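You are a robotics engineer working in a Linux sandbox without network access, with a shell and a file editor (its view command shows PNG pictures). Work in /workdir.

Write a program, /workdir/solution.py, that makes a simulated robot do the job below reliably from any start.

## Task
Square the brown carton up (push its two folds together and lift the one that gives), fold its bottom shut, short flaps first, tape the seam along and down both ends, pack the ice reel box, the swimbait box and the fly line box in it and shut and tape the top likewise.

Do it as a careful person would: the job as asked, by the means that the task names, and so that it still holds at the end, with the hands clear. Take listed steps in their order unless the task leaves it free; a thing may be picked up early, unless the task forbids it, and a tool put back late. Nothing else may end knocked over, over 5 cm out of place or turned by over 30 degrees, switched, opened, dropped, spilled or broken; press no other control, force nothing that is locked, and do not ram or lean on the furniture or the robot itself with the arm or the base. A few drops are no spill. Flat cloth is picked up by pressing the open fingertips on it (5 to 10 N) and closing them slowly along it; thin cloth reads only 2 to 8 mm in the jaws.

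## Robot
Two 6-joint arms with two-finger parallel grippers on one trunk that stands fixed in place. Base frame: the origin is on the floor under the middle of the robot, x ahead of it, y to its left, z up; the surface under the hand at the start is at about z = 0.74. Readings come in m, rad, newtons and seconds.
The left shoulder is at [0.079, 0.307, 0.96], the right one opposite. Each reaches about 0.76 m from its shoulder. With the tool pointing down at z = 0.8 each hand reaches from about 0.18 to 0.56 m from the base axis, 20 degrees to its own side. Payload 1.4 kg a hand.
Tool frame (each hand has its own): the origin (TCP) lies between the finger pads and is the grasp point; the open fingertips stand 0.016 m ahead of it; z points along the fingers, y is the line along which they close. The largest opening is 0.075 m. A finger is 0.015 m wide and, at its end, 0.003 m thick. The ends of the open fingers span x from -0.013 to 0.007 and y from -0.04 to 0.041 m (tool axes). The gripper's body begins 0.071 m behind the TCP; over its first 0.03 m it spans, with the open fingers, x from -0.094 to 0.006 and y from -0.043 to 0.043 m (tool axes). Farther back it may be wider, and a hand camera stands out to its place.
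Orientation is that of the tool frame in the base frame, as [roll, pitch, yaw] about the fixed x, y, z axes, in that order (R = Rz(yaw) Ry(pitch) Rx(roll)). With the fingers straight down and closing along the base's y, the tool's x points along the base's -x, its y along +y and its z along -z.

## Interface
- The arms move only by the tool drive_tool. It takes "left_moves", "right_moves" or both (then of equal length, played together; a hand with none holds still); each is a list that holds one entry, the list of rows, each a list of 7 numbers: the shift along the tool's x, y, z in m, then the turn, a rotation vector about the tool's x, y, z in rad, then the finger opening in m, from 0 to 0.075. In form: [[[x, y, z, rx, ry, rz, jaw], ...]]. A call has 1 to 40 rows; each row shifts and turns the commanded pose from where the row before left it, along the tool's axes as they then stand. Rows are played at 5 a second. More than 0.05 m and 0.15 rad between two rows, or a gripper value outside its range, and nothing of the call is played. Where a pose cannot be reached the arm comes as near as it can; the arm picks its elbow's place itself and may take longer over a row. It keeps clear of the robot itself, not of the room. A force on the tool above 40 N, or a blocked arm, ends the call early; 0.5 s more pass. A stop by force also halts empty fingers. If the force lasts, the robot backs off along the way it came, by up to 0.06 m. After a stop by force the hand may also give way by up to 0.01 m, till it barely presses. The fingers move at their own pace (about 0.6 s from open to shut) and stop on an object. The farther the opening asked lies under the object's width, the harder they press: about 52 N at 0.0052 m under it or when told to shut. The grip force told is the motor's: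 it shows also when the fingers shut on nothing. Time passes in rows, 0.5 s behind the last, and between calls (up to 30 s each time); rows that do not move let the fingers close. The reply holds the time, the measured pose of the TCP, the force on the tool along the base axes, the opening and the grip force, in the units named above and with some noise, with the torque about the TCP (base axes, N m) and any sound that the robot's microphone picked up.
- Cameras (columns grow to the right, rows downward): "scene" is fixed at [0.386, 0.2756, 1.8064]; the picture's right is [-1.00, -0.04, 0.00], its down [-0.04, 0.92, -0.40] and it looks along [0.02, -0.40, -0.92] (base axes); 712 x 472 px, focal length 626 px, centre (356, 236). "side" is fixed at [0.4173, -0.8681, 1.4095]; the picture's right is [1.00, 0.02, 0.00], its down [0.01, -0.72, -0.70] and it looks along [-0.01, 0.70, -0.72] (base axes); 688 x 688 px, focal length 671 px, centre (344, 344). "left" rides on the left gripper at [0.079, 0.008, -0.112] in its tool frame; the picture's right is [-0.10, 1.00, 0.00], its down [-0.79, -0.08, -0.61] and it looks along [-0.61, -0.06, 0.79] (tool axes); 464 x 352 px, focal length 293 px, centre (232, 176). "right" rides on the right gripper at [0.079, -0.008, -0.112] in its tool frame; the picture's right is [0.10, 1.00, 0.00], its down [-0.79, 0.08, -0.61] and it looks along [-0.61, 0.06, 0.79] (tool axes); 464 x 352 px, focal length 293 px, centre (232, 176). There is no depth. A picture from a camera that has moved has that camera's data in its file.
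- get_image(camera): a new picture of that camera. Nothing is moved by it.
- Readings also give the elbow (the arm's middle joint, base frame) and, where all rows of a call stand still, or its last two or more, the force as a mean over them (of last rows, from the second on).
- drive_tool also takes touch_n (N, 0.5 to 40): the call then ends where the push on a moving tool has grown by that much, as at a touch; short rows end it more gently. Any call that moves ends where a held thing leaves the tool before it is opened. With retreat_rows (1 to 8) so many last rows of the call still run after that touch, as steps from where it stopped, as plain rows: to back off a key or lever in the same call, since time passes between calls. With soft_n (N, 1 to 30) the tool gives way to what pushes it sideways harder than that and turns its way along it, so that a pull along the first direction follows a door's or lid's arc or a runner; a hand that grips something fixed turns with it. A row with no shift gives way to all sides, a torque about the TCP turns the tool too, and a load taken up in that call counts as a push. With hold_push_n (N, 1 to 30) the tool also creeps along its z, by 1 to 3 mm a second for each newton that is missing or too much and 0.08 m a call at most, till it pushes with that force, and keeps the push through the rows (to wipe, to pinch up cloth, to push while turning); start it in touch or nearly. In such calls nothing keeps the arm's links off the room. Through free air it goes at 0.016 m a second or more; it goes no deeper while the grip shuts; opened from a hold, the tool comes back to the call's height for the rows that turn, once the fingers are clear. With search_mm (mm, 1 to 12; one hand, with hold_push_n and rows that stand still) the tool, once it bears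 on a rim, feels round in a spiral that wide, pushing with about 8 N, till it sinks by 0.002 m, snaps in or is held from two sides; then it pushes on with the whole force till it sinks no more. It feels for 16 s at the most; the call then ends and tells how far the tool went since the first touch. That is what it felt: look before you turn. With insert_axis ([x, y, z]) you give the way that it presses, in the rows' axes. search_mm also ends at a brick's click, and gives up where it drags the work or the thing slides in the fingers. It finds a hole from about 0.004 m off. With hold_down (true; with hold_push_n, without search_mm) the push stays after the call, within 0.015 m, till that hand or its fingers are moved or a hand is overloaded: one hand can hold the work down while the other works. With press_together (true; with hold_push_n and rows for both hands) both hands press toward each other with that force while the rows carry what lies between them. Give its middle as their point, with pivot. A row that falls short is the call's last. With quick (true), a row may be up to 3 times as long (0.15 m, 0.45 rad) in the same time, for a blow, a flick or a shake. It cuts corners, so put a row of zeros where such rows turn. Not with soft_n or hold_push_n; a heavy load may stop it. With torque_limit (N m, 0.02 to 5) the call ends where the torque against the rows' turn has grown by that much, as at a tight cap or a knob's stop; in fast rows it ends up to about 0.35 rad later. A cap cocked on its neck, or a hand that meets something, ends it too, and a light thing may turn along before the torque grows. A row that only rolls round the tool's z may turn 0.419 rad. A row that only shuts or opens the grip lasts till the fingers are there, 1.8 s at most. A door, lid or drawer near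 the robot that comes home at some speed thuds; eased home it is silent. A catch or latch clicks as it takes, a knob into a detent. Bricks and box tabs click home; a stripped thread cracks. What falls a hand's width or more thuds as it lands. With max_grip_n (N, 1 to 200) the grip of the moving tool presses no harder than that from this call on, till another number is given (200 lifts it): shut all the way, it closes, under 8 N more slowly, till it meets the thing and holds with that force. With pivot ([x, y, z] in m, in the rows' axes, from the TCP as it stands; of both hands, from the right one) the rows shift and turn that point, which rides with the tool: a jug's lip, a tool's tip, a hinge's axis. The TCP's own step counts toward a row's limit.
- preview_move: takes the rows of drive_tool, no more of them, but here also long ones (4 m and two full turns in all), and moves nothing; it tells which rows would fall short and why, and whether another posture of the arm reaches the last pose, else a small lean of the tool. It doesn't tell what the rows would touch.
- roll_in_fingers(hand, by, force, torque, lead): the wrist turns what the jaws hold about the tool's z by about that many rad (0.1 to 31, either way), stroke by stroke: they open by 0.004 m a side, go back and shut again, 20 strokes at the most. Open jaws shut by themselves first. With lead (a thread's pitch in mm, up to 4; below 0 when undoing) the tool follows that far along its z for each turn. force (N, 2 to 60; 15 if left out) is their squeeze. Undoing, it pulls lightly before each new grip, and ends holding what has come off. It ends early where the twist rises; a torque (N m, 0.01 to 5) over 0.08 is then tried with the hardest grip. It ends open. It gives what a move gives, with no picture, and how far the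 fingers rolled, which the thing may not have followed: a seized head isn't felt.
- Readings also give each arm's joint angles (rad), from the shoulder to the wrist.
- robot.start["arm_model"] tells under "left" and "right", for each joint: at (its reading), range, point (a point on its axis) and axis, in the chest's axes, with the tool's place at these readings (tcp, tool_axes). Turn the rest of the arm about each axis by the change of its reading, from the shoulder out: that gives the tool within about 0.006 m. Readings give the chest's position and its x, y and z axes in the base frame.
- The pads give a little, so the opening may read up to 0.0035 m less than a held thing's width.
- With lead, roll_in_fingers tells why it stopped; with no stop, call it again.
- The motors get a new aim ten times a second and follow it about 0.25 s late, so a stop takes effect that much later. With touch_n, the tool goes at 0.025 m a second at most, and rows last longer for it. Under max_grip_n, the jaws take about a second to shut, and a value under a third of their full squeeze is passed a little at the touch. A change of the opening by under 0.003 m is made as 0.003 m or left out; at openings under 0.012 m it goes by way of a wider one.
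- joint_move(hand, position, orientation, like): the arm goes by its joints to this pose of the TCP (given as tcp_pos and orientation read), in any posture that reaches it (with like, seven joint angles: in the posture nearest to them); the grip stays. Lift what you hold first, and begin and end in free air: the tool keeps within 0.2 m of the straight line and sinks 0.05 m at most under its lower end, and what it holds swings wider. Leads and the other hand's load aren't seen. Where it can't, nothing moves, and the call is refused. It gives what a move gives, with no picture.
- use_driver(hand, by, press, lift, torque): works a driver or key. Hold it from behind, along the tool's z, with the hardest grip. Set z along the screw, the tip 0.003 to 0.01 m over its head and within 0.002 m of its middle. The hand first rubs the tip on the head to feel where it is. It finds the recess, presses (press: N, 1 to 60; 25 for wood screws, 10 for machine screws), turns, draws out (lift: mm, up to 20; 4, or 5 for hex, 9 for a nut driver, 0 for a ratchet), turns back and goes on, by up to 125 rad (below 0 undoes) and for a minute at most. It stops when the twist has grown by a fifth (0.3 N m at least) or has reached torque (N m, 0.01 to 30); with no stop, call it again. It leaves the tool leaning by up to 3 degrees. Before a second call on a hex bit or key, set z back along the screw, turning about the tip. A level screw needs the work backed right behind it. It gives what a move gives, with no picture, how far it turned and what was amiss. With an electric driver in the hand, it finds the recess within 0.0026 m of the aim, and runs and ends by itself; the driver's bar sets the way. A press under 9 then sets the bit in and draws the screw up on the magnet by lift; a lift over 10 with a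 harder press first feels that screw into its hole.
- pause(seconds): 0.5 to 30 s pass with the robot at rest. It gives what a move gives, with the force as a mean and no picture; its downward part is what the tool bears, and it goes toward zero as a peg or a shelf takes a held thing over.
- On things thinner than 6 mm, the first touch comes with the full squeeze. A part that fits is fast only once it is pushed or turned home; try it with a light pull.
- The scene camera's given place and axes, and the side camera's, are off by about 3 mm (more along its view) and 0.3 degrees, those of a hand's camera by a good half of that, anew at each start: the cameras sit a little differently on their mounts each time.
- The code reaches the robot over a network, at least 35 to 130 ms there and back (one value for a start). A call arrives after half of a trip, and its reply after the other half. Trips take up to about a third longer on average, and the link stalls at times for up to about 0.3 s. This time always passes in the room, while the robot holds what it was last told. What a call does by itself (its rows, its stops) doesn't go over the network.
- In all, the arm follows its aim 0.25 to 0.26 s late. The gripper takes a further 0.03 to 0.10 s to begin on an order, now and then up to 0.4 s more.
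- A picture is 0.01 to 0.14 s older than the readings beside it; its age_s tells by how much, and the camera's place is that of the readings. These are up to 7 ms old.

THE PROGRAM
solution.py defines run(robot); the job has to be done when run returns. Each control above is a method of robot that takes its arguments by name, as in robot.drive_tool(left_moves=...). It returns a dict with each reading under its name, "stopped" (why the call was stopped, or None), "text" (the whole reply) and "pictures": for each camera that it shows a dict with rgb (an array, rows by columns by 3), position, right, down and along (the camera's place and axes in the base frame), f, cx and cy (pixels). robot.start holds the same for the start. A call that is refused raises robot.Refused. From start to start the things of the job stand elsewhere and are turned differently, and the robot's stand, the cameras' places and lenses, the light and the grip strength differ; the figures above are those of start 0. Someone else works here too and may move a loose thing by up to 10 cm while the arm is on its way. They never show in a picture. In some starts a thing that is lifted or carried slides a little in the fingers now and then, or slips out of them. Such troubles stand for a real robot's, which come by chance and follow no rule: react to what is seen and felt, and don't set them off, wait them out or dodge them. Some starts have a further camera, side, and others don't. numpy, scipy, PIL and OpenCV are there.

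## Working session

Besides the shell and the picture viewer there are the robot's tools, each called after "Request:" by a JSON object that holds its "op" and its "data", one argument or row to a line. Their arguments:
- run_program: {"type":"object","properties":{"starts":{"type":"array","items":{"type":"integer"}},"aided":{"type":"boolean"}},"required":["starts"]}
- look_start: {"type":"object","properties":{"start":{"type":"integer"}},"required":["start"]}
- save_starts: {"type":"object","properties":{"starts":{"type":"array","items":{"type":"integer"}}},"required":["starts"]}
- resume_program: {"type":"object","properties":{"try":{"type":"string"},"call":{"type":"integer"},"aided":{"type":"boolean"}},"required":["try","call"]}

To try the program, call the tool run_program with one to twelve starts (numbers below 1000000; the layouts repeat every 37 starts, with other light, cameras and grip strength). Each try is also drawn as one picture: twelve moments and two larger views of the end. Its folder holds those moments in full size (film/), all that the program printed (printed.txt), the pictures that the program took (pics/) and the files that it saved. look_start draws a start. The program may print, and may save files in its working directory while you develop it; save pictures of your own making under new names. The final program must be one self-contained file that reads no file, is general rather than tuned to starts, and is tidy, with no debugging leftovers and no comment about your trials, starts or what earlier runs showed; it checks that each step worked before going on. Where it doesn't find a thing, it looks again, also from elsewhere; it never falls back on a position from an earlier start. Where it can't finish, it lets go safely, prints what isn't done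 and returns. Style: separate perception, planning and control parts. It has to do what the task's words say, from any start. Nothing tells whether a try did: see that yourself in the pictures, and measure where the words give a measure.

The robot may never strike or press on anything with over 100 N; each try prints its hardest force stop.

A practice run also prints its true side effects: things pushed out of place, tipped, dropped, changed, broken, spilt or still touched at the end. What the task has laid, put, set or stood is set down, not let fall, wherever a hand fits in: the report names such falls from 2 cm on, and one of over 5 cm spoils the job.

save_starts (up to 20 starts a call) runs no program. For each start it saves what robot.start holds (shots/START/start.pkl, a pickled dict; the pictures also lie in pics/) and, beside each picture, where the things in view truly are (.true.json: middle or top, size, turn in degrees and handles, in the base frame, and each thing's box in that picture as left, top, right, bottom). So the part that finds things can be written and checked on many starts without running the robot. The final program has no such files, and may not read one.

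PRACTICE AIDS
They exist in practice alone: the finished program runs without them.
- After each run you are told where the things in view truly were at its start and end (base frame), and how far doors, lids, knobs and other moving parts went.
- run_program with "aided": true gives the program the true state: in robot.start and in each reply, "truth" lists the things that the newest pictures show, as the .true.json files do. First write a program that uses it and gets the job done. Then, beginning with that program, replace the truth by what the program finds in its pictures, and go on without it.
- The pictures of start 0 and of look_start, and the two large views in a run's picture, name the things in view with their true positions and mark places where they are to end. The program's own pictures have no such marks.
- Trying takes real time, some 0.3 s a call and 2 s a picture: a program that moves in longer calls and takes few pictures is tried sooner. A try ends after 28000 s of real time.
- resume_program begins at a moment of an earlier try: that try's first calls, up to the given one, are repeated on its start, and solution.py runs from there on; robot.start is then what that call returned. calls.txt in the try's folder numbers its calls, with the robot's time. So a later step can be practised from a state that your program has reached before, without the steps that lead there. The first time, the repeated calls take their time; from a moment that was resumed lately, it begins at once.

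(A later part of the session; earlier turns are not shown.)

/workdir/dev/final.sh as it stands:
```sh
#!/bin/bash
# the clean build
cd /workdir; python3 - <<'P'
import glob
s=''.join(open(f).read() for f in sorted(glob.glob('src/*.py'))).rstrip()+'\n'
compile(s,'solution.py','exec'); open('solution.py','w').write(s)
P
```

Request:
{"op": "run_program", "data": {
  "starts": [362,363,364,365,366,367],
  "aided": true
}}

```text
start 362: the program ran to its end; ended at 285 s after 174 calls; force stops 0; side effects: none; picture: runs/124_start362/film.png
truly, at the start (base frame, m): ice reel box middle [0.404, 0.059, 0.76], turned -111.0 degrees; brown carton inside top [0.479, -0.173, 0.818], turned -87.0 degrees; swimbait box middle [0.574, 0.136, 0.755], turned -4.0 degrees; fly line box middle [0.66, 0.001, 0.757], turned 163.0 degrees; brown carton back bottom flap middle [0.442, -0.325, 0.751], turned to 0.0 degrees (shut 90.0, open 0.0); brown carton front bottom flap middle [0.435, -0.175, 0.742], turned to 0.0 degrees (shut 90.0, open 0.0); brown carton left bottom flap middle [0.437, -0.14, 0.748], turned to 0.0 degrees (shut 90.0, open 0.0); brown carton right bottom flap middle [0.448, -0.36, 0.744], turned to -0.0 degrees (shut 90.0, open 0.0); brown carton back wall middle [0.531, -0.321, 0.751], turned to 178.0 degrees (shut 90.0, open 0.0); brown carton left wall middle [0.522, -0.136, 0.748], turned to 2.0 degrees (shut 90.0, open 0.0); brown carton right wall middle [0.532, -0.356, 0.744], turned to 2.0 degrees (shut 90.0, open 0.0); brown carton back top flap middle [0.619, -0.317, 0.751], turned to 0.0 degrees (shut 90.0, open 0.0); brown carton front top flap middle [0.612, -0.167, 0.742], turned to 0.0 degrees (shut 90.0, open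 0.0); brown carton left top flap middle [0.607, -0.132, 0.748], turned to 0.0 degrees (shut 90.0, open 0.0); brown carton right top flap middle [0.617, -0.352, 0.744], turned to -0.0 degrees (shut 90.0, open 0.0); red tape gun middle [0.514, -0.596, 0.769], turned 10.0 degrees
truly, at the end (base frame, m): brown carton middle [0.514, -0.137, 0.866], turned 124.0 degrees; ice reel box middle [0.493, 0.325, 0.76], turned 9.0 degrees; swimbait box middle [0.442, 0.225, 0.755], turned -34.0 degrees; fly line box middle [0.738, 0.056, 0.757], turned 165.0 degrees; brown carton back bottom flap middle [0.386, -0.222, 0.955], turned to 0.0 degrees (shut 90.0, open 0.0); brown carton back wall middle [0.386, -0.222, 0.866], turned to 90.3 degrees (shut 90.0, open 0.0); brown carton left bottom flap middle [0.512, -0.272, 0.951], turned to 1.0 degrees (shut 90.0, open 0.0); brown carton right wall middle [0.388, -0.087, 0.866], turned to 89.7 degrees (shut 90.0, open 0.0); brown carton right bottom flap middle [0.388, -0.087, 0.951], turned to -0.0 degrees (shut 90.0, open 0.0); brown carton right top flap middle [0.388, -0.087, 0.782], turned to -0.0 degrees (shut 90.0, open 0.0); brown carton left wall middle [0.513, -0.273, 0.866], turned to 89.7 degrees (shut 90.0, open 0.0); brown carton back top flap middle [0.386, -0.222, 0.778], turned to 0.0 degrees (shut 90.0, open 0.0); brown carton front bottom flap middle [0.514, -0.137, 0.955], turned to 0.0 degrees (shut 90.0, open 0.0); brown carton front top flap middle [0.514, -0.137, 0.778], turned to 0.4 degrees (shut 90.0, open 0.0); brown carton left top flap middle [0.513, -0.273, 0.782], turned to 0.0 degrees (shut 90.0, open 0.0); red tape gun middle [0.514, -0.596, 0.769], turned 10.0 degrees
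truly, parts that move: brown carton back bottom flap turns from 90 (shut) to 0 (open) degrees: 0 at the start, 0 to 0 on the way, 0 at the end; brown carton front bottom flap turns from 90 (shut) to 0 (open) degrees: 0 at the start, 0 to 0 on the way, 0 at the end; brown carton left bottom flap turns from 90 (shut) to 0 (open) degrees: 0 at the start, -5.2 to 1 on the way, 1 at the end; brown carton right bottom flap turns from 90 (shut) to 0 (open) degrees: -0 at the start, -0 to -0 on the way, -0 at the end; brown carton back wall turns from 90 (shut) to 0 (open) degrees: 178 at the start, 45 to 178 on the way, 90.3 at the end; brown carton left wall turns from 90 (shut) to 0 (open) degrees: 2 at the start, 2 to 135 on the way, 89.7 at the end; brown carton right wall turns from 90 (shut) to 0 (open) degrees: 2 at the start, 2 to 135 on the way, 89.7 at the end; brown carton back top flap turns from 90 (shut) to 0 (open) degrees: 0 at the start, 0 to 0 on the way, 0 at the end
trying again: broken off on purpose
end call 174 t=285 real=279 w90 b 1 -0 0 0 t 0 -0 0 0 @0.514,-0.137,0.866 y124 t90

start 363: the program ran to its end; ended at 357 s after 243 calls; force stops 0; side effects: none; picture: runs/124_start363/film.png
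truly, at the start (base frame, m): brown carton middle [0.417, -0.142, 0.742], turned -68.0 degrees; ice reel box middle [0.37, 0.036, 0.76], turned -176.0 degrees; brown carton inside top [0.376, -0.159, 0.818], turned -68.0 degrees; swimbait box middle [0.33, 0.151, 0.755], turned 127.0 degrees; fly line box middle [0.546, 0.108, 0.757], turned 106.0 degrees; brown carton left bottom flap middle [0.325, -0.141, 0.748], turned to 0.0 degrees (shut 90.0, open 0.0); brown carton front bottom flap middle [0.335, -0.175, 0.742], turned to 0.0 degrees (shut 90.0, open 0.0); brown carton left wall middle [0.404, -0.109, 0.748], turned to 2.0 degrees (shut 90.0, open 0.0); brown carton back bottom flap middle [0.391, -0.314, 0.751], turned to 0.0 degrees (shut 90.0, open 0.0); brown carton left top flap middle [0.483, -0.078, 0.748], turned to 0.0 degrees (shut 90.0, open 0.0); brown carton front top flap middle [0.5, -0.109, 0.742], turned to 0.0 degrees (shut 90.0, open 0.0); brown carton back wall middle [0.474, -0.281, 0.751], turned to 178.0 degrees (shut 90.0, open 0.0); brown carton right bottom flap middle [0.408, -0.345, 0.744], turned to -0.0 degrees (shut 90.0, open 0.0); brown carton right wall middle [0.487, -0.314, 0.744], turned to 2.0 degrees (shut 90.0, open 0.0); brown carton back top flap middle [0.556, -0.247, 0.751], turned to 0.0 degrees (shut 90.0, open 0.0); brown carton right top flap middle [0.566, -0.281, 0.744], turned to -0.0 degrees (shut 90.0, open 0.0)
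truly, at the end (base frame, m): brown carton middle [0.513, -0.141, 0.866], turned 123.0 degrees; ice reel box middle [0.344, 0.378, 0.76], turned -177.0 degrees; brown carton inside top [0.448, -0.182, 0.911], turned 123.0 degrees; swimbait box middle [0.368, 0.25, 0.755], turned 128.0 degrees; fly line box middle [0.468, 0.3, 0.757], turned 134.0 degrees; brown carton back bottom flap middle [0.383, -0.224, 0.955], turned to -0.4 degrees (shut 90.0, open 0.0); brown carton back wall middle [0.384, -0.224, 0.866], turned to 90.0 degrees (shut 90.0, open 0.0); brown carton left bottom flap middle [0.509, -0.277, 0.951], turned to -0.2 degrees (shut 90.0, open 0.0); brown carton left wall middle [0.509, -0.277, 0.866], turned to 90.0 degrees (shut 90.0, open 0.0); brown carton back top flap middle [0.384, -0.224, 0.778], turned to 0.0 degrees (shut 90.0, open 0.0); brown carton right bottom flap middle [0.388, -0.088, 0.951], turned to -0.0 degrees (shut 90.0, open 0.0); brown carton front bottom flap middle [0.513, -0.141, 0.955], turned to 0.0 degrees (shut 90.0, open 0.0); brown carton left top flap middle [0.509, -0.277, 0.782], turned to 0.0 degrees (shut 90.0, open 0.0); brown carton right wall middle [0.388, -0.089, 0.866], turned to 90.0 degrees (shut 90.0, open 0.0); red tape gun middle [0.414, -0.546, 0.769], turned 10.0 degrees; brown carton right top flap middle [0.388, -0.088, 0.782], turned to -0.0 degrees (shut 90.0, open 0.0)
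truly, parts that move: brown carton left bottom flap turns from 90 (shut) to 0 (open) degrees: 0 at the start, -5.5 to 0.3 on the way, -0.2 at the end; brown carton front bottom flap turns from 90 (shut) to 0 (open) degrees: 0 at the start, 0 to 0 on the way, 0 at the end; brown carton left wall turns from 90 (shut) to 0 (open) degrees: 2 at the start, 2 to 135 on the way, 90 at the end; brown carton back bottom flap turns from 90 (shut) to 0 (open) degrees: 0 at the start, -0.4 to 0 on the way, -0.4 at the end; brown carton left top flap turns from 90 (shut) to 0 (open) degrees: 0 at the start, 0 to 0 on the way, 0 at the end; brown carton front top flap turns from 90 (shut) to 0 (open) degrees: 0 at the start, 0 to 0.2 on the way, 0.2 at the end; brown carton back wall turns from 90 (shut) to 0 (open) degrees: 178 at the start, 45 to 178 on the way, 90 at the end; brown carton right bottom flap turns from 90 (shut) to 0 (open) degrees: -0 at the start, -0 to -0 on the way, -0 at the end
trying again: broken off on purpose
end call 243 t=357 real=351 w90 b -0 -0 0 -0 t 0 -0 0? 0 @0.513,-0.141,0.866 y123 t90

start 364: the program ran to its end; ended at 288 s after 182 calls; force stops 0; side effects: none; picture: runs/124_start364/film.png
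truly, at the start (base frame, m): brown carton middle [0.325, -0.199, 0.742], turned -74.0 degrees; ice reel box middle [0.233, 0.033, 0.76], turned -143.0 degrees; brown carton inside top [0.282, -0.211, 0.818], turned -74.0 degrees; swimbait box middle [0.34, 0.032, 0.755], turned -101.0 degrees; fly line box middle [0.454, 0.037, 0.757], turned -77.0 degrees; brown carton back bottom flap middle [0.282, -0.368, 0.751], turned to 0.0 degrees (shut 90.0, open 0.0); brown carton front bottom flap middle [0.239, -0.224, 0.742], turned to 0.0 degrees (shut 90.0, open 0.0); brown carton back wall middle [0.367, -0.342, 0.751], turned to 178.0 degrees (shut 90.0, open 0.0); brown carton left bottom flap middle [0.233, -0.189, 0.748], turned to 0.0 degrees (shut 90.0, open 0.0); brown carton left wall middle [0.315, -0.165, 0.748], turned to 2.0 degrees (shut 90.0, open 0.0); brown carton back top flap middle [0.452, -0.317, 0.751], turned to 0.0 degrees (shut 90.0, open 0.0); brown carton front top flap middle [0.41, -0.174, 0.742], turned to 0.0 degrees (shut 90.0, open 0.0); brown carton left top flap middle [0.396, -0.141, 0.748], turned to 0.0 degrees (shut 90.0, open 0.0); red tape gun middle [0.364, -0.596, 0.769], turned 10.0 degrees; carton leaflet middle [0.656, -0.162, 0.873], turned -98.0 degrees
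truly, at the end (base frame, m): brown carton middle [0.475, -0.153, 0.866], turned 112.0 degrees; ice reel box middle [0.319, 0.299, 0.76], turned -173.0 degrees; brown carton inside top [0.404, -0.182, 0.911], turned 112.0 degrees; swimbait box middle [0.467, 0.325, 0.755], turned -11.0 degrees; fly line box middle [0.442, 0.226, 0.757], turned -107.0 degrees; brown carton back bottom flap middle [0.333, -0.211, 0.955], turned to 0.0 degrees (shut 90.0, open 0.0); brown carton back wall middle [0.333, -0.211, 0.866], turned to 90.2 degrees (shut 90.0, open 0.0); brown carton left bottom flap middle [0.446, -0.285, 0.951], turned to 0.8 degrees (shut 90.0, open 0.0); brown carton left wall middle [0.446, -0.286, 0.866], turned to 89.8 degrees (shut 90.0, open 0.0); brown carton back top flap middle [0.333, -0.211, 0.778], turned to 0.0 degrees (shut 90.0, open 0.0); brown carton left top flap middle [0.446, -0.286, 0.782], turned to 0.0 degrees (shut 90.0, open 0.0); brown carton front bottom flap middle [0.475, -0.153, 0.955], turned to 0.2 degrees (shut 90.0, open 0.0); brown carton right bottom flap middle [0.361, -0.079, 0.951], turned to -0.0 degrees (shut 90.0, open 0.0); brown carton right wall middle [0.361, -0.079, 0.866], turned to 89.8 degrees (shut 90.0, open 0.0); red tape gun middle [0.364, -0.596, 0.769], turned 10.0 degrees; brown carton front top flap middle [0.475, -0.153, 0.778], turned to 0.0 degrees (shut 90.0, open 0.0)
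truly, parts that move: brown carton back bottom flap turns from 90 (shut) to 0 (open) degrees: 0 at the start, 0 to 0 on the way, 0 at the end; brown carton front bottom flap turns from 90 (shut) to 0 (open) degrees: 0 at the start, 0 to 0.2 on the way, 0.2 at the end; brown carton back wall turns from 90 (shut) to 0 (open) degrees: 178 at the start, 45 to 178 on the way, 90.2 at the end; brown carton left bottom flap turns from 90 (shut) to 0 (open) degrees: 0 at the start, -5.3 to 0.8 on the way, 0.8 at the end; brown carton left wall turns from 90 (shut) to 0 (open) degrees: 2 at the start, 2 to 135 on the way, 89.8 at the end; brown carton back top flap turns from 90 (shut) to 0 (open) degrees: 0 at the start, 0 to 0 on the way, 0 at the end; brown carton front top flap turns from 90 (shut) to 0 (open) degrees: 0 at the start, 0 to 0 on the way, 0 at the end; brown carton left top flap turns from 90 (shut) to 0 (open) degrees: 0 at the start, 0 to 0 on the way, 0 at the end
trying again: broken off on purpose
end call 182 t=288 real=277 w90 b 1 -0 0 0 t 0 -0? 0 0 @0.475,-0.153,0.866 y112 t90

start 365: the program ran to its end; ended at 281 s after 169 calls; force stops 0; side effects: none; picture: runs/124_start365/film.png
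truly, at the start (base frame, m): brown carton middle [0.299, -0.189, 0.742], turned -76.0 degrees; ice reel box middle [0.257, 0.108, 0.76], turned -31.0 degrees; brown carton inside top [0.255, -0.2, 0.818], turned -76.0 degrees; swimbait box middle [0.437, 0.033, 0.755], turned -17.0 degrees; fly line box middle [0.391, 0.136, 0.757], turned -99.0 degrees; brown carton back wall middle [0.336, -0.334, 0.751], turned to 178.0 degrees (shut 90.0, open 0.0); brown carton left wall middle [0.29, -0.155, 0.748], turned to 2.0 degrees (shut 90.0, open 0.0); brown carton front bottom flap middle [0.213, -0.211, 0.742], turned to 0.0 degrees (shut 90.0, open 0.0); brown carton front top flap middle [0.385, -0.167, 0.742], turned to 0.0 degrees (shut 90.0, open 0.0); brown carton left bottom flap middle [0.208, -0.176, 0.748], turned to 0.0 degrees (shut 90.0, open 0.0); brown carton back bottom flap middle [0.25, -0.356, 0.751], turned to 0.0 degrees (shut 90.0, open 0.0); brown carton left top flap middle [0.372, -0.134, 0.748], turned to 0.0 degrees (shut 90.0, open 0.0); brown carton back top flap middle [0.422, -0.312, 0.751], turned to 0.0 degrees (shut 90.0, open 0.0); brown carton right wall middle [0.345, -0.368, 0.744], turned to 2.0 degrees (shut 90.0, open 0.0); brown carton right bottom flap middle [0.262, -0.389, 0.744], turned to -0.0 degrees (shut 90.0, open 0.0); brown carton right top flap middle [0.427, -0.347, 0.744], turned to -0.0 degrees (shut 90.0, open 0.0)
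truly, at the end (base frame, m): brown carton middle [0.516, -0.138, 0.866], turned 122.0 degrees; ice reel box middle [0.47, 0.325, 0.76], turned -1.0 degrees; brown carton inside top [0.452, -0.179, 0.911], turned 122.0 degrees; swimbait box middle [0.319, 0.323, 0.755], turned 13.0 degrees; fly line box middle [0.393, 0.223, 0.757], turned 141.0 degrees; brown carton back bottom flap middle [0.386, -0.22, 0.955], turned to 0.0 degrees (shut 90.0, open 0.0); brown carton back wall middle [0.386, -0.22, 0.866], turned to 90.3 degrees (shut 90.0, open 0.0); brown carton left bottom flap middle [0.511, -0.273, 0.951], turned to 1.1 degrees (shut 90.0, open 0.0); brown carton left wall middle [0.511, -0.273, 0.866], turned to 89.7 degrees (shut 90.0, open 0.0); brown carton back top flap middle [0.386, -0.22, 0.778], turned to 0.0 degrees (shut 90.0, open 0.0); brown carton right bottom flap middle [0.391, -0.084, 0.951], turned to 0.0 degrees (shut 90.0, open 0.0); brown carton right wall middle [0.391, -0.084, 0.866], turned to 89.7 degrees (shut 90.0, open 0.0); brown carton front bottom flap middle [0.516, -0.138, 0.955], turned to 0.0 degrees (shut 90.0, open 0.0); brown carton left top flap middle [0.511, -0.273, 0.782], turned to 0.0 degrees (shut 90.0, open 0.0); brown carton right top flap middle [0.391, -0.084, 0.782], turned to 0.0 degrees (shut 90.0, open 0.0); brown carton front top flap middle [0.516, -0.138, 0.778], turned to 0.2 degrees (shut 90.0, open 0.0)
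truly, parts that move: brown carton back wall turns from 90 (shut) to 0 (open) degrees: 178 at the start, 45 to 178 on the way, 90.3 at the end; brown carton left wall turns from 90 (shut) to 0 (open) degrees: 2 at the start, 2 to 135 on the way, 89.7 at the end; brown carton front bottom flap turns from 90 (shut) to 0 (open) degrees: 0 at the start, 0 to 0 on the way, 0 at the end; brown carton front top flap turns from 90 (shut) to 0 (open) degrees: 0 at the start, 0 to 0.2 on the way, 0.2 at the end; brown carton left bottom flap turns from 90 (shut) to 0 (open) degrees: 0 at the start, -5.2 to 1.1 on the way, 1.1 at the end; brown carton back bottom flap turns from 90 (shut) to 0 (open) degrees: 0 at the start, 0 to 0 on the way, 0 at the end; brown carton left top flap turns from 90 (shut) to 0 (open) degrees: 0 at the start, 0 to 0 on the way, 0 at the end; brown carton back top flap turns from 90 (shut) to 0 (open) degrees: 0 at the start, 0 to 0 on the way, 0 at the end
trying again: broken off on purpose
end call 169 t=280 real=271 w90 b 1 0 0 0 t 0 0 0 0 @0.516,-0.138,0.866 y122 t90

start 366: the program ran to its end; ended at 387 s after 232 calls; force stops 1, the hardest at 47 N; side effects: none; picture: runs/124_start366/film.png
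truly, at the start (base frame, m): brown carton middle [0.41, -0.089, 0.742], turned -74.0 degrees; ice reel box middle [0.363, 0.174, 0.76], turned 144.0 degrees; brown carton inside top [0.368, -0.101, 0.818], turned -74.0 degrees; swimbait box middle [0.467, 0.174, 0.755], turned -87.0 degrees; fly line box middle [0.579, 0.172, 0.757], turned -174.0 degrees; brown carton left bottom flap middle [0.319, -0.078, 0.748], turned to 0.0 degrees (shut 90.0, open 0.0); brown carton front bottom flap middle [0.325, -0.113, 0.742], turned to 0.0 degrees (shut 90.0, open 0.0); brown carton back bottom flap middle [0.366, -0.257, 0.751], turned to 0.0 degrees (shut 90.0, open 0.0); brown carton left wall middle [0.401, -0.055, 0.748], turned to 2.0 degrees (shut 90.0, open 0.0); brown carton back wall middle [0.452, -0.233, 0.751], turned to 178.0 degrees (shut 90.0, open 0.0); brown carton right bottom flap middle [0.38, -0.29, 0.744], turned to -0.0 degrees (shut 90.0, open 0.0); brown carton right wall middle [0.461, -0.267, 0.744], turned to 2.0 degrees (shut 90.0, open 0.0); brown carton left top flap middle [0.482, -0.032, 0.748], turned to 0.0 degrees (shut 90.0, open 0.0); brown carton front top flap middle [0.496, -0.064, 0.742], turned to 0.0 degrees (shut 90.0, open 0.0); brown carton back top flap middle [0.537, -0.208, 0.751], turned to 0.0 degrees (shut 90.0, open 0.0); brown carton right top flap middle [0.543, -0.243, 0.744], turned to -0.0 degrees (shut 90.0, open 0.0)
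truly, at the end (base frame, m): brown carton middle [0.517, -0.135, 0.866], turned 122.0 degrees; ice reel box middle [0.367, 0.278, 0.76], turned -126.0 degrees; swimbait box middle [0.467, 0.251, 0.755], turned 61.0 degrees; fly line box middle [0.579, 0.172, 0.757], turned -174.0 degrees; brown carton back bottom flap middle [0.386, -0.216, 0.955], turned to 0.0 degrees (shut 90.0, open 0.0); brown carton back wall middle [0.386, -0.216, 0.866], turned to 89.8 degrees (shut 90.0, open 0.0); brown carton left bottom flap middle [0.509, -0.27, 0.951], turned to 0.6 degrees (shut 90.0, open 0.0); brown carton left wall middle [0.51, -0.27, 0.866], turned to 90.2 degrees (shut 90.0, open 0.0); brown carton back top flap middle [0.386, -0.216, 0.778], turned to 0.1 degrees (shut 90.0, open 0.0); brown carton left top flap middle [0.51, -0.271, 0.782], turned to -0.5 degrees (shut 90.0, open 0.0); brown carton right bottom flap middle [0.393, -0.08, 0.951], turned to 0.3 degrees (shut 90.0, open 0.0); brown carton front bottom flap middle [0.516, -0.135, 0.955], turned to 0.9 degrees (shut 90.0, open 0.0); brown carton right wall middle [0.393, -0.08, 0.866], turned to 90.2 degrees (shut 90.0, open 0.0); red tape gun middle [0.464, -0.496, 0.769], turned 10.0 degrees; brown carton right top flap middle [0.393, -0.08, 0.782], turned to 0.3 degrees (shut 90.0, open 0.0); brown carton front top flap middle [0.516, -0.135, 0.778], turned to 0.7 degrees (shut 90.0, open 0.0)
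truly, parts that move: brown carton left bottom flap turns from 90 (shut) to 0 (open) degrees: 0 at the start, -5.4 to 1.5 on the way, 0.6 at the end; brown carton front bottom flap turns from 90 (shut) to 0 (open) degrees: 0 at the start, 0 to 2.4 on the way, 0.9 at the end; brown carton back bottom flap turns from 90 (shut) to 0 (open) degrees: 0 at the start, 0 to 0 on the way, 0 at the end; brown carton left wall turns from 90 (shut) to 0 (open) degrees: 2 at the start, 2 to 135 on the way, 90.2 at the end; brown carton back wall turns from 90 (shut) to 0 (open) degrees: 178 at the start, 45 to 178 on the way, 89.8 at the end; brown carton right bottom flap turns from 90 (shut) to 0 (open) degrees: -0 at the start, -0 to 0.8 on the way, 0.3 at the end; brown carton right wall turns from 90 (shut) to 0 (open) degrees: 2 at the start, 2 to 135 on the way, 90.2 at the end; brown carton left top flap turns from 90 (shut) to 0 (open) degrees: 0 at the start, -1 to 0 on the way, -0.5 at the end
trying again: broken off on purpose
trying again: stopped in row 2 (right hand): the force on the tool passed its limit at 47 N (the readings are from after the stop); the commanded pose is now the measured one
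end call 232 t=387 real=364 w90 b 1 0 1 0 t -0 0 1 0 @0.517,-0.135,0.866 y122 t90

start 367: the program ran to its end; ended at 270 s after 164 calls; force stops 0; side effects: none; picture: runs/124_start367/film.png
truly, at the start (base frame, m): brown carton middle [0.462, -0.18, 0.742], turned -80.0 degrees; ice reel box middle [0.438, 0.042, 0.76], turned -73.0 degrees; brown carton inside top [0.418, -0.188, 0.818], turned -80.0 degrees; swimbait box middle [0.539, 0.193, 0.755], turned 119.0 degrees; fly line box middle [0.695, 0.133, 0.757], turned 84.0 degrees; brown carton front bottom flap middle [0.375, -0.196, 0.742], turned to 0.0 degrees (shut 90.0, open 0.0); brown carton left bottom flap middle [0.372, -0.161, 0.748], turned to 0.0 degrees (shut 90.0, open 0.0); brown carton left wall middle [0.456, -0.145, 0.748], turned to 2.0 degrees (shut 90.0, open 0.0); brown carton back bottom flap middle [0.402, -0.343, 0.751], turned to 0.0 degrees (shut 90.0, open 0.0); brown carton back wall middle [0.489, -0.327, 0.751], turned to 178.0 degrees (shut 90.0, open 0.0); brown carton right bottom flap middle [0.412, -0.377, 0.744], turned to -0.0 degrees (shut 90.0, open 0.0); brown carton right wall middle [0.495, -0.362, 0.744], turned to 2.0 degrees (shut 90.0, open 0.0); brown carton left top flap middle [0.539, -0.13, 0.748], turned to 0.0 degrees (shut 90.0, open 0.0); brown carton front top flap middle [0.549, -0.164, 0.742], turned to 0.0 degrees (shut 90.0, open 0.0); brown carton back top flap middle [0.576, -0.311, 0.751], turned to 0.0 degrees (shut 90.0, open 0.0); carton leaflet middle [0.753, -0.197, 0.873], turned -77.0 degrees
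truly, at the end (base frame, m): brown carton middle [0.514, -0.142, 0.866], turned 123.0 degrees; ice reel box middle [0.441, 0.35, 0.76], turned -15.0 degrees; brown carton inside top [0.449, -0.183, 0.911], turned 123.0 degrees; swimbait box middle [0.444, 0.223, 0.755], turned 149.0 degrees; fly line box middle [0.695, 0.133, 0.757], turned 84.0 degrees; brown carton back bottom flap middle [0.384, -0.224, 0.955], turned to 0.0 degrees (shut 90.0, open 0.0); brown carton back wall middle [0.384, -0.224, 0.866], turned to 90.4 degrees (shut 90.0, open 0.0); brown carton left bottom flap middle [0.509, -0.277, 0.951], turned to 0.3 degrees (shut 90.0, open 0.0); brown carton left wall middle [0.509, -0.277, 0.866], turned to 89.6 degrees (shut 90.0, open 0.0); brown carton back top flap middle [0.384, -0.224, 0.778], turned to 0.0 degrees (shut 90.0, open 0.0); brown carton right bottom flap middle [0.388, -0.089, 0.951], turned to -0.0 degrees (shut 90.0, open 0.0); brown carton front bottom flap middle [0.514, -0.142, 0.955], turned to 0.1 degrees (shut 90.0, open 0.0); brown carton left top flap middle [0.509, -0.277, 0.782], turned to 0.0 degrees (shut 90.0, open 0.0); brown carton right wall middle [0.388, -0.089, 0.866], turned to 89.6 degrees (shut 90.0, open 0.0); brown carton right top flap middle [0.388, -0.089, 0.782], turned to -0.0 degrees (shut 90.0, open 0.0); red tape gun middle [0.514, -0.546, 0.769], turned 10.0 degrees
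truly, parts that move: brown carton front bottom flap turns from 90 (shut) to 0 (open) degrees: 0 at the start, 0 to 0.1 on the way, 0.1 at the end; brown carton left bottom flap turns from 90 (shut) to 0 (open) degrees: 0 at the start, -5.3 to 0.3 on the way, 0.3 at the end; brown carton left wall turns from 90 (shut) to 0 (open) degrees: 2 at the start, 2 to 135 on the way, 89.6 at the end; brown carton back bottom flap turns from 90 (shut) to 0 (open) degrees: 0 at the start, 0 to 0 on the way, 0 at the end; brown carton back wall turns from 90 (shut) to 0 (open) degrees: 178 at the start, 45 to 178 on the way, 90.4 at the end; brown carton right bottom flap turns from 90 (shut) to 0 (open) degrees: -0 at the start, -0 to -0 on the way, -0 at the end; brown carton right wall turns from 90 (shut) to 0 (open) degrees: 2 at the start, 2 to 135 on the way, 89.6 at the end; brown carton left top flap turns from 90 (shut) to 0 (open) degrees: 0 at the start, 0 to 0 on the way, 0 at the end
trying again: broken off on purpose
end call 164 t=270 real=261 w90 b 0 -0 0 0 t 0 -0 0? 0 @0.514,-0.142,0.866 y123 t90
```

```bash
cd /workdir && grep -H BORNE runs/124_*/log.txt; cat runs/124_start366/log.txt | cut -c1-200 | head -80; grep -n "passed its limit" -B6 runs/124_start366/calls.txt | cut -c1-250 | head -30
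```

```text
runs/124_start362/log.txt:[141 223s] BORNE 14.4 {'left': np.float64(-0.0024375287955437086), 'right': np.float64(-0.0022037372048374637)}
runs/124_start363/log.txt:[210 293s] BORNE 8.7 {'left': np.float64(-0.0025536901978685522), 'right': np.float64(-0.0056245849065590355)}
runs/124_start364/log.txt:[148 221s] BORNE 8.3 {'left': np.float64(-0.002866247584718984), 'right': np.float64(-0.004982800314327848)}
runs/124_start365/log.txt:[136 216s] BORNE 7.8 {'left': np.float64(-0.002127819583217172), 'right': np.float64(-0.0045631644357670975)}
runs/124_start366/log.txt:[133 211s] BORNE 9.1 {'left': np.float64(-0.005472633800037041), 'right': np.float64(-0.0023216605428059145)}
runs/124_start366/log.txt:[196 319s] BORNE 17.1 {'left': np.float64(-0.004384019034660236), 'right': np.float64(-0.0036812904812781877)}
runs/124_start367/log.txt:[131 206s] BORNE 8.7 {'left': np.float64(-0.0031213299169581266), 'right': np.float64(-0.0067269947245517355)}
[1 1s] pause (0.5,) w2 b 0 -0 0 0 t 0 -0 0 0 @0.410,-0.089,0.742 y-74 t0
[1 1s] ===== 0 finding the things real=1
[2 3s] survey:2640>travel | l[0.266 0.443 0.961] e[-0.  2.  1.] 0.4d F[1. 1. 0.] g75 
[3 6s] survey:2640>travel | r[ 0.265 -0.441  0.961] e[-1. -0.  1.] 0.3d F[ 1. -1. -0.] g75 
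[6 10s] look_over:2632>travel | r[ 0.256 -0.478  0.962] e[-1.  0.  0.] 0.3d F[ 1. -1.  1.] g75 
[8 14s] look_over:2632>travel | l[0.293 0.307 0.939] e[0. 2. 1.] 0.4d F[0. 0. 0.] g75 
[10 17s] survey:2649>travel | r[ 0.267 -0.442  0.96 ] e[ 1. -1.  0.] 0.3d F[-1.  0. -0.] g75 
[11 19s] survey:2652>travel | l[0.365 0.097 0.822] e[ 2. -0.  2.] 0.5d F[ 1. -1. -1.] g75 
[13 22s] survey:2652>travel | l[ 0.218 -0.081  0.881] e[-2.  0. -2.] 0.6d F[ 0. -0.  0.] g75 
[15 24s] survey:2652>travel | l[0.345 0.053 0.947] e[-0. -2.  1.] 0.6d F[ 0.  0. -0.] g75 
[17 27s] survey:2652>travel | l[ 0.258 -0.119  1.002] e[ 1. -2.  1.] 0.5d F[-2.  2. -1.] g75 
[19 31s] survey:2652>travel | l[0.32  0.115 0.904] e[-1. -0. -1.] 0.5d F[0. 0. 0.] g75 
[21 35s] survey:2649>travel | l[0.268 0.439 0.963] e[ 1. -2.  3.] 0.4d F[ 0. -0.  1.] g75 
[22 36s] survey:2649>travel | l[0.265 0.44  0.959] e[-1. -1. -1.] 0.1d F[0. 1. 0.] g75 
[23 38s] survey:2652>travel | r[ 0.252 -0.326  0.892] e[-0.  1. -1.] 0.6d F[ 0. -1.  0.] g75 
[25 40s] survey:2652>travel | r[ 0.275 -0.176  0.948] e[-0.  1.  1.] 0.5d F[-0.  0. -1.] g75 
[27 43s] survey:2652>travel | r[0.333 0.017 0.824] e[-2.  1. -0.] 0.7d F[-1.  1. -1.] g75 
[29 50s] survey:2652>travel | r[ 0.334 -0.073  0.943] e[-1. -0. -2.] 0.5d F[ 0. -2. -0.] g75 
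[31 56s] survey:2652>travel | r[ 0.241 -0.081  0.94 ] e[ 1. -2. -0.] 0.7d F[ 1. -0.  0.] g75 
[33 59s] survey:2654>travel | r[ 0.267 -0.445  0.959] e[ 1. -3. -1.] 0.2d F[-0.  1.  0.] g75 
[33 59s] CAL 1442 1892 [array([ 0.3,  0.4, -0. ,  2.3, -0.8,  1.5]), array([ 0.4, -0.2,  1.8,  3.3, -2.1, -1.2])] err[-1.1  1.5 -0.2] +0.1d lean-88.0 up[0. 0. 0. 0.]  w2 b 0 -0 0 0 t 0? -0 0? 0 @0.410
[33 59s]    find leaflet 395 731 0.54 14
[33 59s] FOUND leaflet (0.674,-0.088,0.740,-14) no truth
[33 59s]    find tape gun 325 492 0.66 14
[33 59s] FOUND tape gun (0.464,-0.493,0.769,10) err[-0.   2.8  0. ] +0.1d tilt0 
[33 59s]    find ice reel box 195 245 0.80 14
[33 59s] FOUND ice reel box (0.362,0.176,0.760,144) err[-0.8  1.9  0. ] +0.1d tilt0 
[33 59s]    find fly line box 130 210 0.62 14
[33 59s] FOUND fly line box (0.579,0.172,0.757,6) err[-0.   0.5  0.5] -0.3d tilt0 
[33 59s]    find swimbait box 160 231 0.69 14
[33 59s] FOUND swimbait box (0.465,0.175,0.755,92) err[-1.5  0.5  0. ] -0.6d tilt0 
[34 68s] pause (0.5,) w2 b 0 -0 0 0 t 0? -0 0? 0 @0.410,-0.089,0.742 y-74 t0
[34 68s] ===== 1 making room real=57
[36 68s]    fit tape gun 123 149 0.83
[36 68s] LOC tape gun (0.463,-0.495,0.769,10) ['sc', 'si'] err[-0.8  1.   0. ] +0.2d tilt0 
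[36 68s]    fit ice reel box 54 70 0.77
[36 68s] LOC ice reel box (0.361,0.174,0.760,144) ['sc', 'si'] err[-1.7  0.3  0. ] +0.4d tilt0 
[36 68s]    fit swimbait box 61 77 0.79
[36 68s] LOC swimbait box (0.464,0.174,0.755,92) ['sc', 'si'] err[-2.6 -0.   0. ] -0.7d tilt0 
[36 68s]    fit fly line box 56 70 0.80
[36 68s] LOC fly line box (0.577,0.172,0.757,6) ['sc', 'si'] err[-1.9  0.1  0.5] -0.1d tilt0 
[37 72s] approach:2934>travel | l[0.355 0.175 0.825] e[-3. -2. -3.] 0.4d F[0. 1. 1.] g75 
[38 73s] approach:2934>travel | l[0.36  0.175 0.827] e[ 1. -1. -1.] 0.2d F[-1.  0. -1.] g75 
[41 73s]    fit ice reel box 118 133 0.89
[41 73s] LOC ice reel box (0.362,0.175,0.760,144) ['sc', 'si', 'le'] err[-1.1  0.9  0. ] +0.0d tilt0 
[42 75s] take:2953 | l[0.36  0.177 0.772] e[ 1.  0. -1.] 0.2d F[-1.  0.  1.] g75 w2 b 0 -0 0 0 t 0 -0 0 0? @0.410,-0.089,0.742 y-74 t0
[43 78s] fingers left 55.9mm 11.4N
[44 79s] take:2959 | l[0.361 0.178 0.794] e[ 2.  1. -4.] 0.3d F[ 0.  0. -3.] g56 held[-2. -1. -0.] w2 b 0 -0 0 0 t 0 -0 0 0? @0.410,-0.089,0.742 y-74 t0
[45 83s] set_down:2976>travel | l[0.364 0.276 0.826] e[ 1.  4. -2.] 1.1d F[ 2.  1. -2.] g56 held[ 1. -1. -1.] 
[49 86s] lower:2496 | l[0.365 0.276 0.772] e[2. 3. 0.] 1.0d F[ 0.  0. -2.] g56 H10:table-1 held[-0. -1. -1.] w2 b 0 -0 0 0 t 0 -0 0 0 @0.410,-0.089,0.742 y-74 t0
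[50 88s] fingers left 74.9mm 0.2N
[51 89s] set_down:2985 | l[0.363 0.274 0.827] e[-0.  1. -1.] 0.7d F[-0.  0. -1.] g75 w2 b 0 -0 0 0 t 0 -0 0 0 @0.410,-0.089,0.742 y-74 t0
[54 89s]    fit ice reel box 108 122 0.89
[54 89s] LOC ice reel box (0.366,0.278,0.760,-126) ['sc', 'si', 'le'] err[-1.   0.1  0. ] -0.0d tilt0 
[55 95s] approach:2934>travel | l[0.464 0.178 0.816] e[ 0.  1. -2.] 0.5d F[-1.  0. -0.] g75 
[58 95s]    fit swimbait box 123 138 0.89
[58 95s] LOC swimbait box (0.464,0.175,0.755,92) ['sc', 'si', 'le'] err[-2.5  0.7  0. ] -0.6d tilt0 
[59 97s] take:2953 | l[0.464 0.179 0.762] e[-0.  1. -1.] 0.6d F[-0. -0.  0.] g75 w2 b 0 -0 0 0 t 0 -0? 0 0 @0.410,-0.089,0.742 y-74 t0
[60 101s] fingers left 44.2mm 13.3N
[61 102s] take:2959 | l[0.463 0.18  0.785] e[-1.  2. -3.] 0.6d F[1. 0. 1.] g44 held[-3. -0.  0.] w2 b 0 -0 0 0 t 0 -0? 0 0 @0.410,-0.089,0.742 y-74 t0
[62 108s] set_down:2976>travel | l[0.464 0.248 0.815] e[ 1.  1. -3.] 1.2d F[ 2.  0. -0.] g44 held[ 0. -2. -1.] 
[66 111s] lower:2496 | l[0.463 0.249 0.763] e[0. 2. 1.] 1.0d F[-0. -1.  0.] g44 H0:table-1 held[-0. -2. -1.] w2 b 0 -0 0 0 t 0 -0 0 0 @0.410,-0.089,0.742 y-74 t0
[67 112s] fingers left 74.9mm 0.0N
[68 114s] set_down:2985 | l[0.464 0.25  0.816] e[ 1.  3. -2.] 0.8d F[ 2.  0. -1.] g75 w2 b 0 -0 0 0 t 0 -0 0 0 @0.410,-0.089,0.742 y-74 t0
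[71 114s]    fit swimbait box 126 133 0.95
[71 114s] LOC swimbait box (0.465,0.252,0.755,-119) ['sc', 'si', 'le'] err[-2.3  0.7  0. ] +0.5d tilt0 
[72 115s] pause (0.5,) w2 b 0 -0 0 0 t 0 -0 0 0 @0.410,-0.089,0.742 y-74 t0
[72 115s] ===== 2 laying the carton straight real=107
[73 122s] approach:2934>travel | l[ 0.38  -0.006  0.791] e[-2.  3. -1.] 0.7d F[-1. -0.  0.] g0 
[74 124s] approach:2934>travel | r[ 0.472 -0.305  0.796] e[ 1. -1.  1.] 0.3d F[-2.  0. -0.] g0 
[78 124s]    fit brown carton 462 509 0.91
[78 124s] LOC brown carton (0.428,-0.157,0.746,-74) ['sc', 'si', 'le', 'ri'] err[-2.7  4.  -0.2] +0.2d lean-88.0 up[0. 0. 0. 0.]  w2 b 0 -0 0 0 t 0 -0 0 0 @0.410,-0.089,0.742 y-74 t0
[79 132s] slide:3038 | l[0.419 0.023 0.789] e[-2.  2. -3.] 0.6d F[-0. -0. -1.] g0 | r[ 0.351 -0.275  0.795] e[-1. -1. -0.] 0.2d F[ 1.  1. -1.] g0 w2 b 0 -0 0 0 t 0 -0 0 0 @0.414,-0.063,0.742 y-106 t0
[83 132s]    fit brown carton 451 484 0.93
[83 132s] LOC brown carton (0.390,-0.133,0.746,-106) ['sc', 'si', 'le', 'ri'] err[-4.   1.8 -0.2] -0.0d lean-88.0 up[0. 0. 0. 0.]  w2 b 0 -0 0 0 t 0 -0 0 0 @0.414,-0.063,0.742 y-106 t0
[84 133s] pause (0.5,) w2 b 0 -0 0 0 t 0 -0 0 0 @0.414,-0.063,0.742 y-106 t0
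[84 133s] ===== 3 squaring the carton up real=123
[86 133s]    fit tape gun 122 150 0.81
[86 133s] LOC tape gun (0.463,-0.495,0.769,10) ['sc', 'si'] err[-0.8  1.   0. ] +0.2d tilt0 (stale)
[86 133s]    fit ice reel box 48 59 0.81
```

```bash
cd /workdir && bash dev/final.sh && python3 dev/lint.py; awk 'length>120' solution.py | wc -l; wc -l solution.py; cp solution.py clean_125.py
```

```text
unused []
local unused sliding_ways {'_hand'}
3413 lines; >120: 0 >125: 0 max 120
dups []
0
3412 solution.py
```

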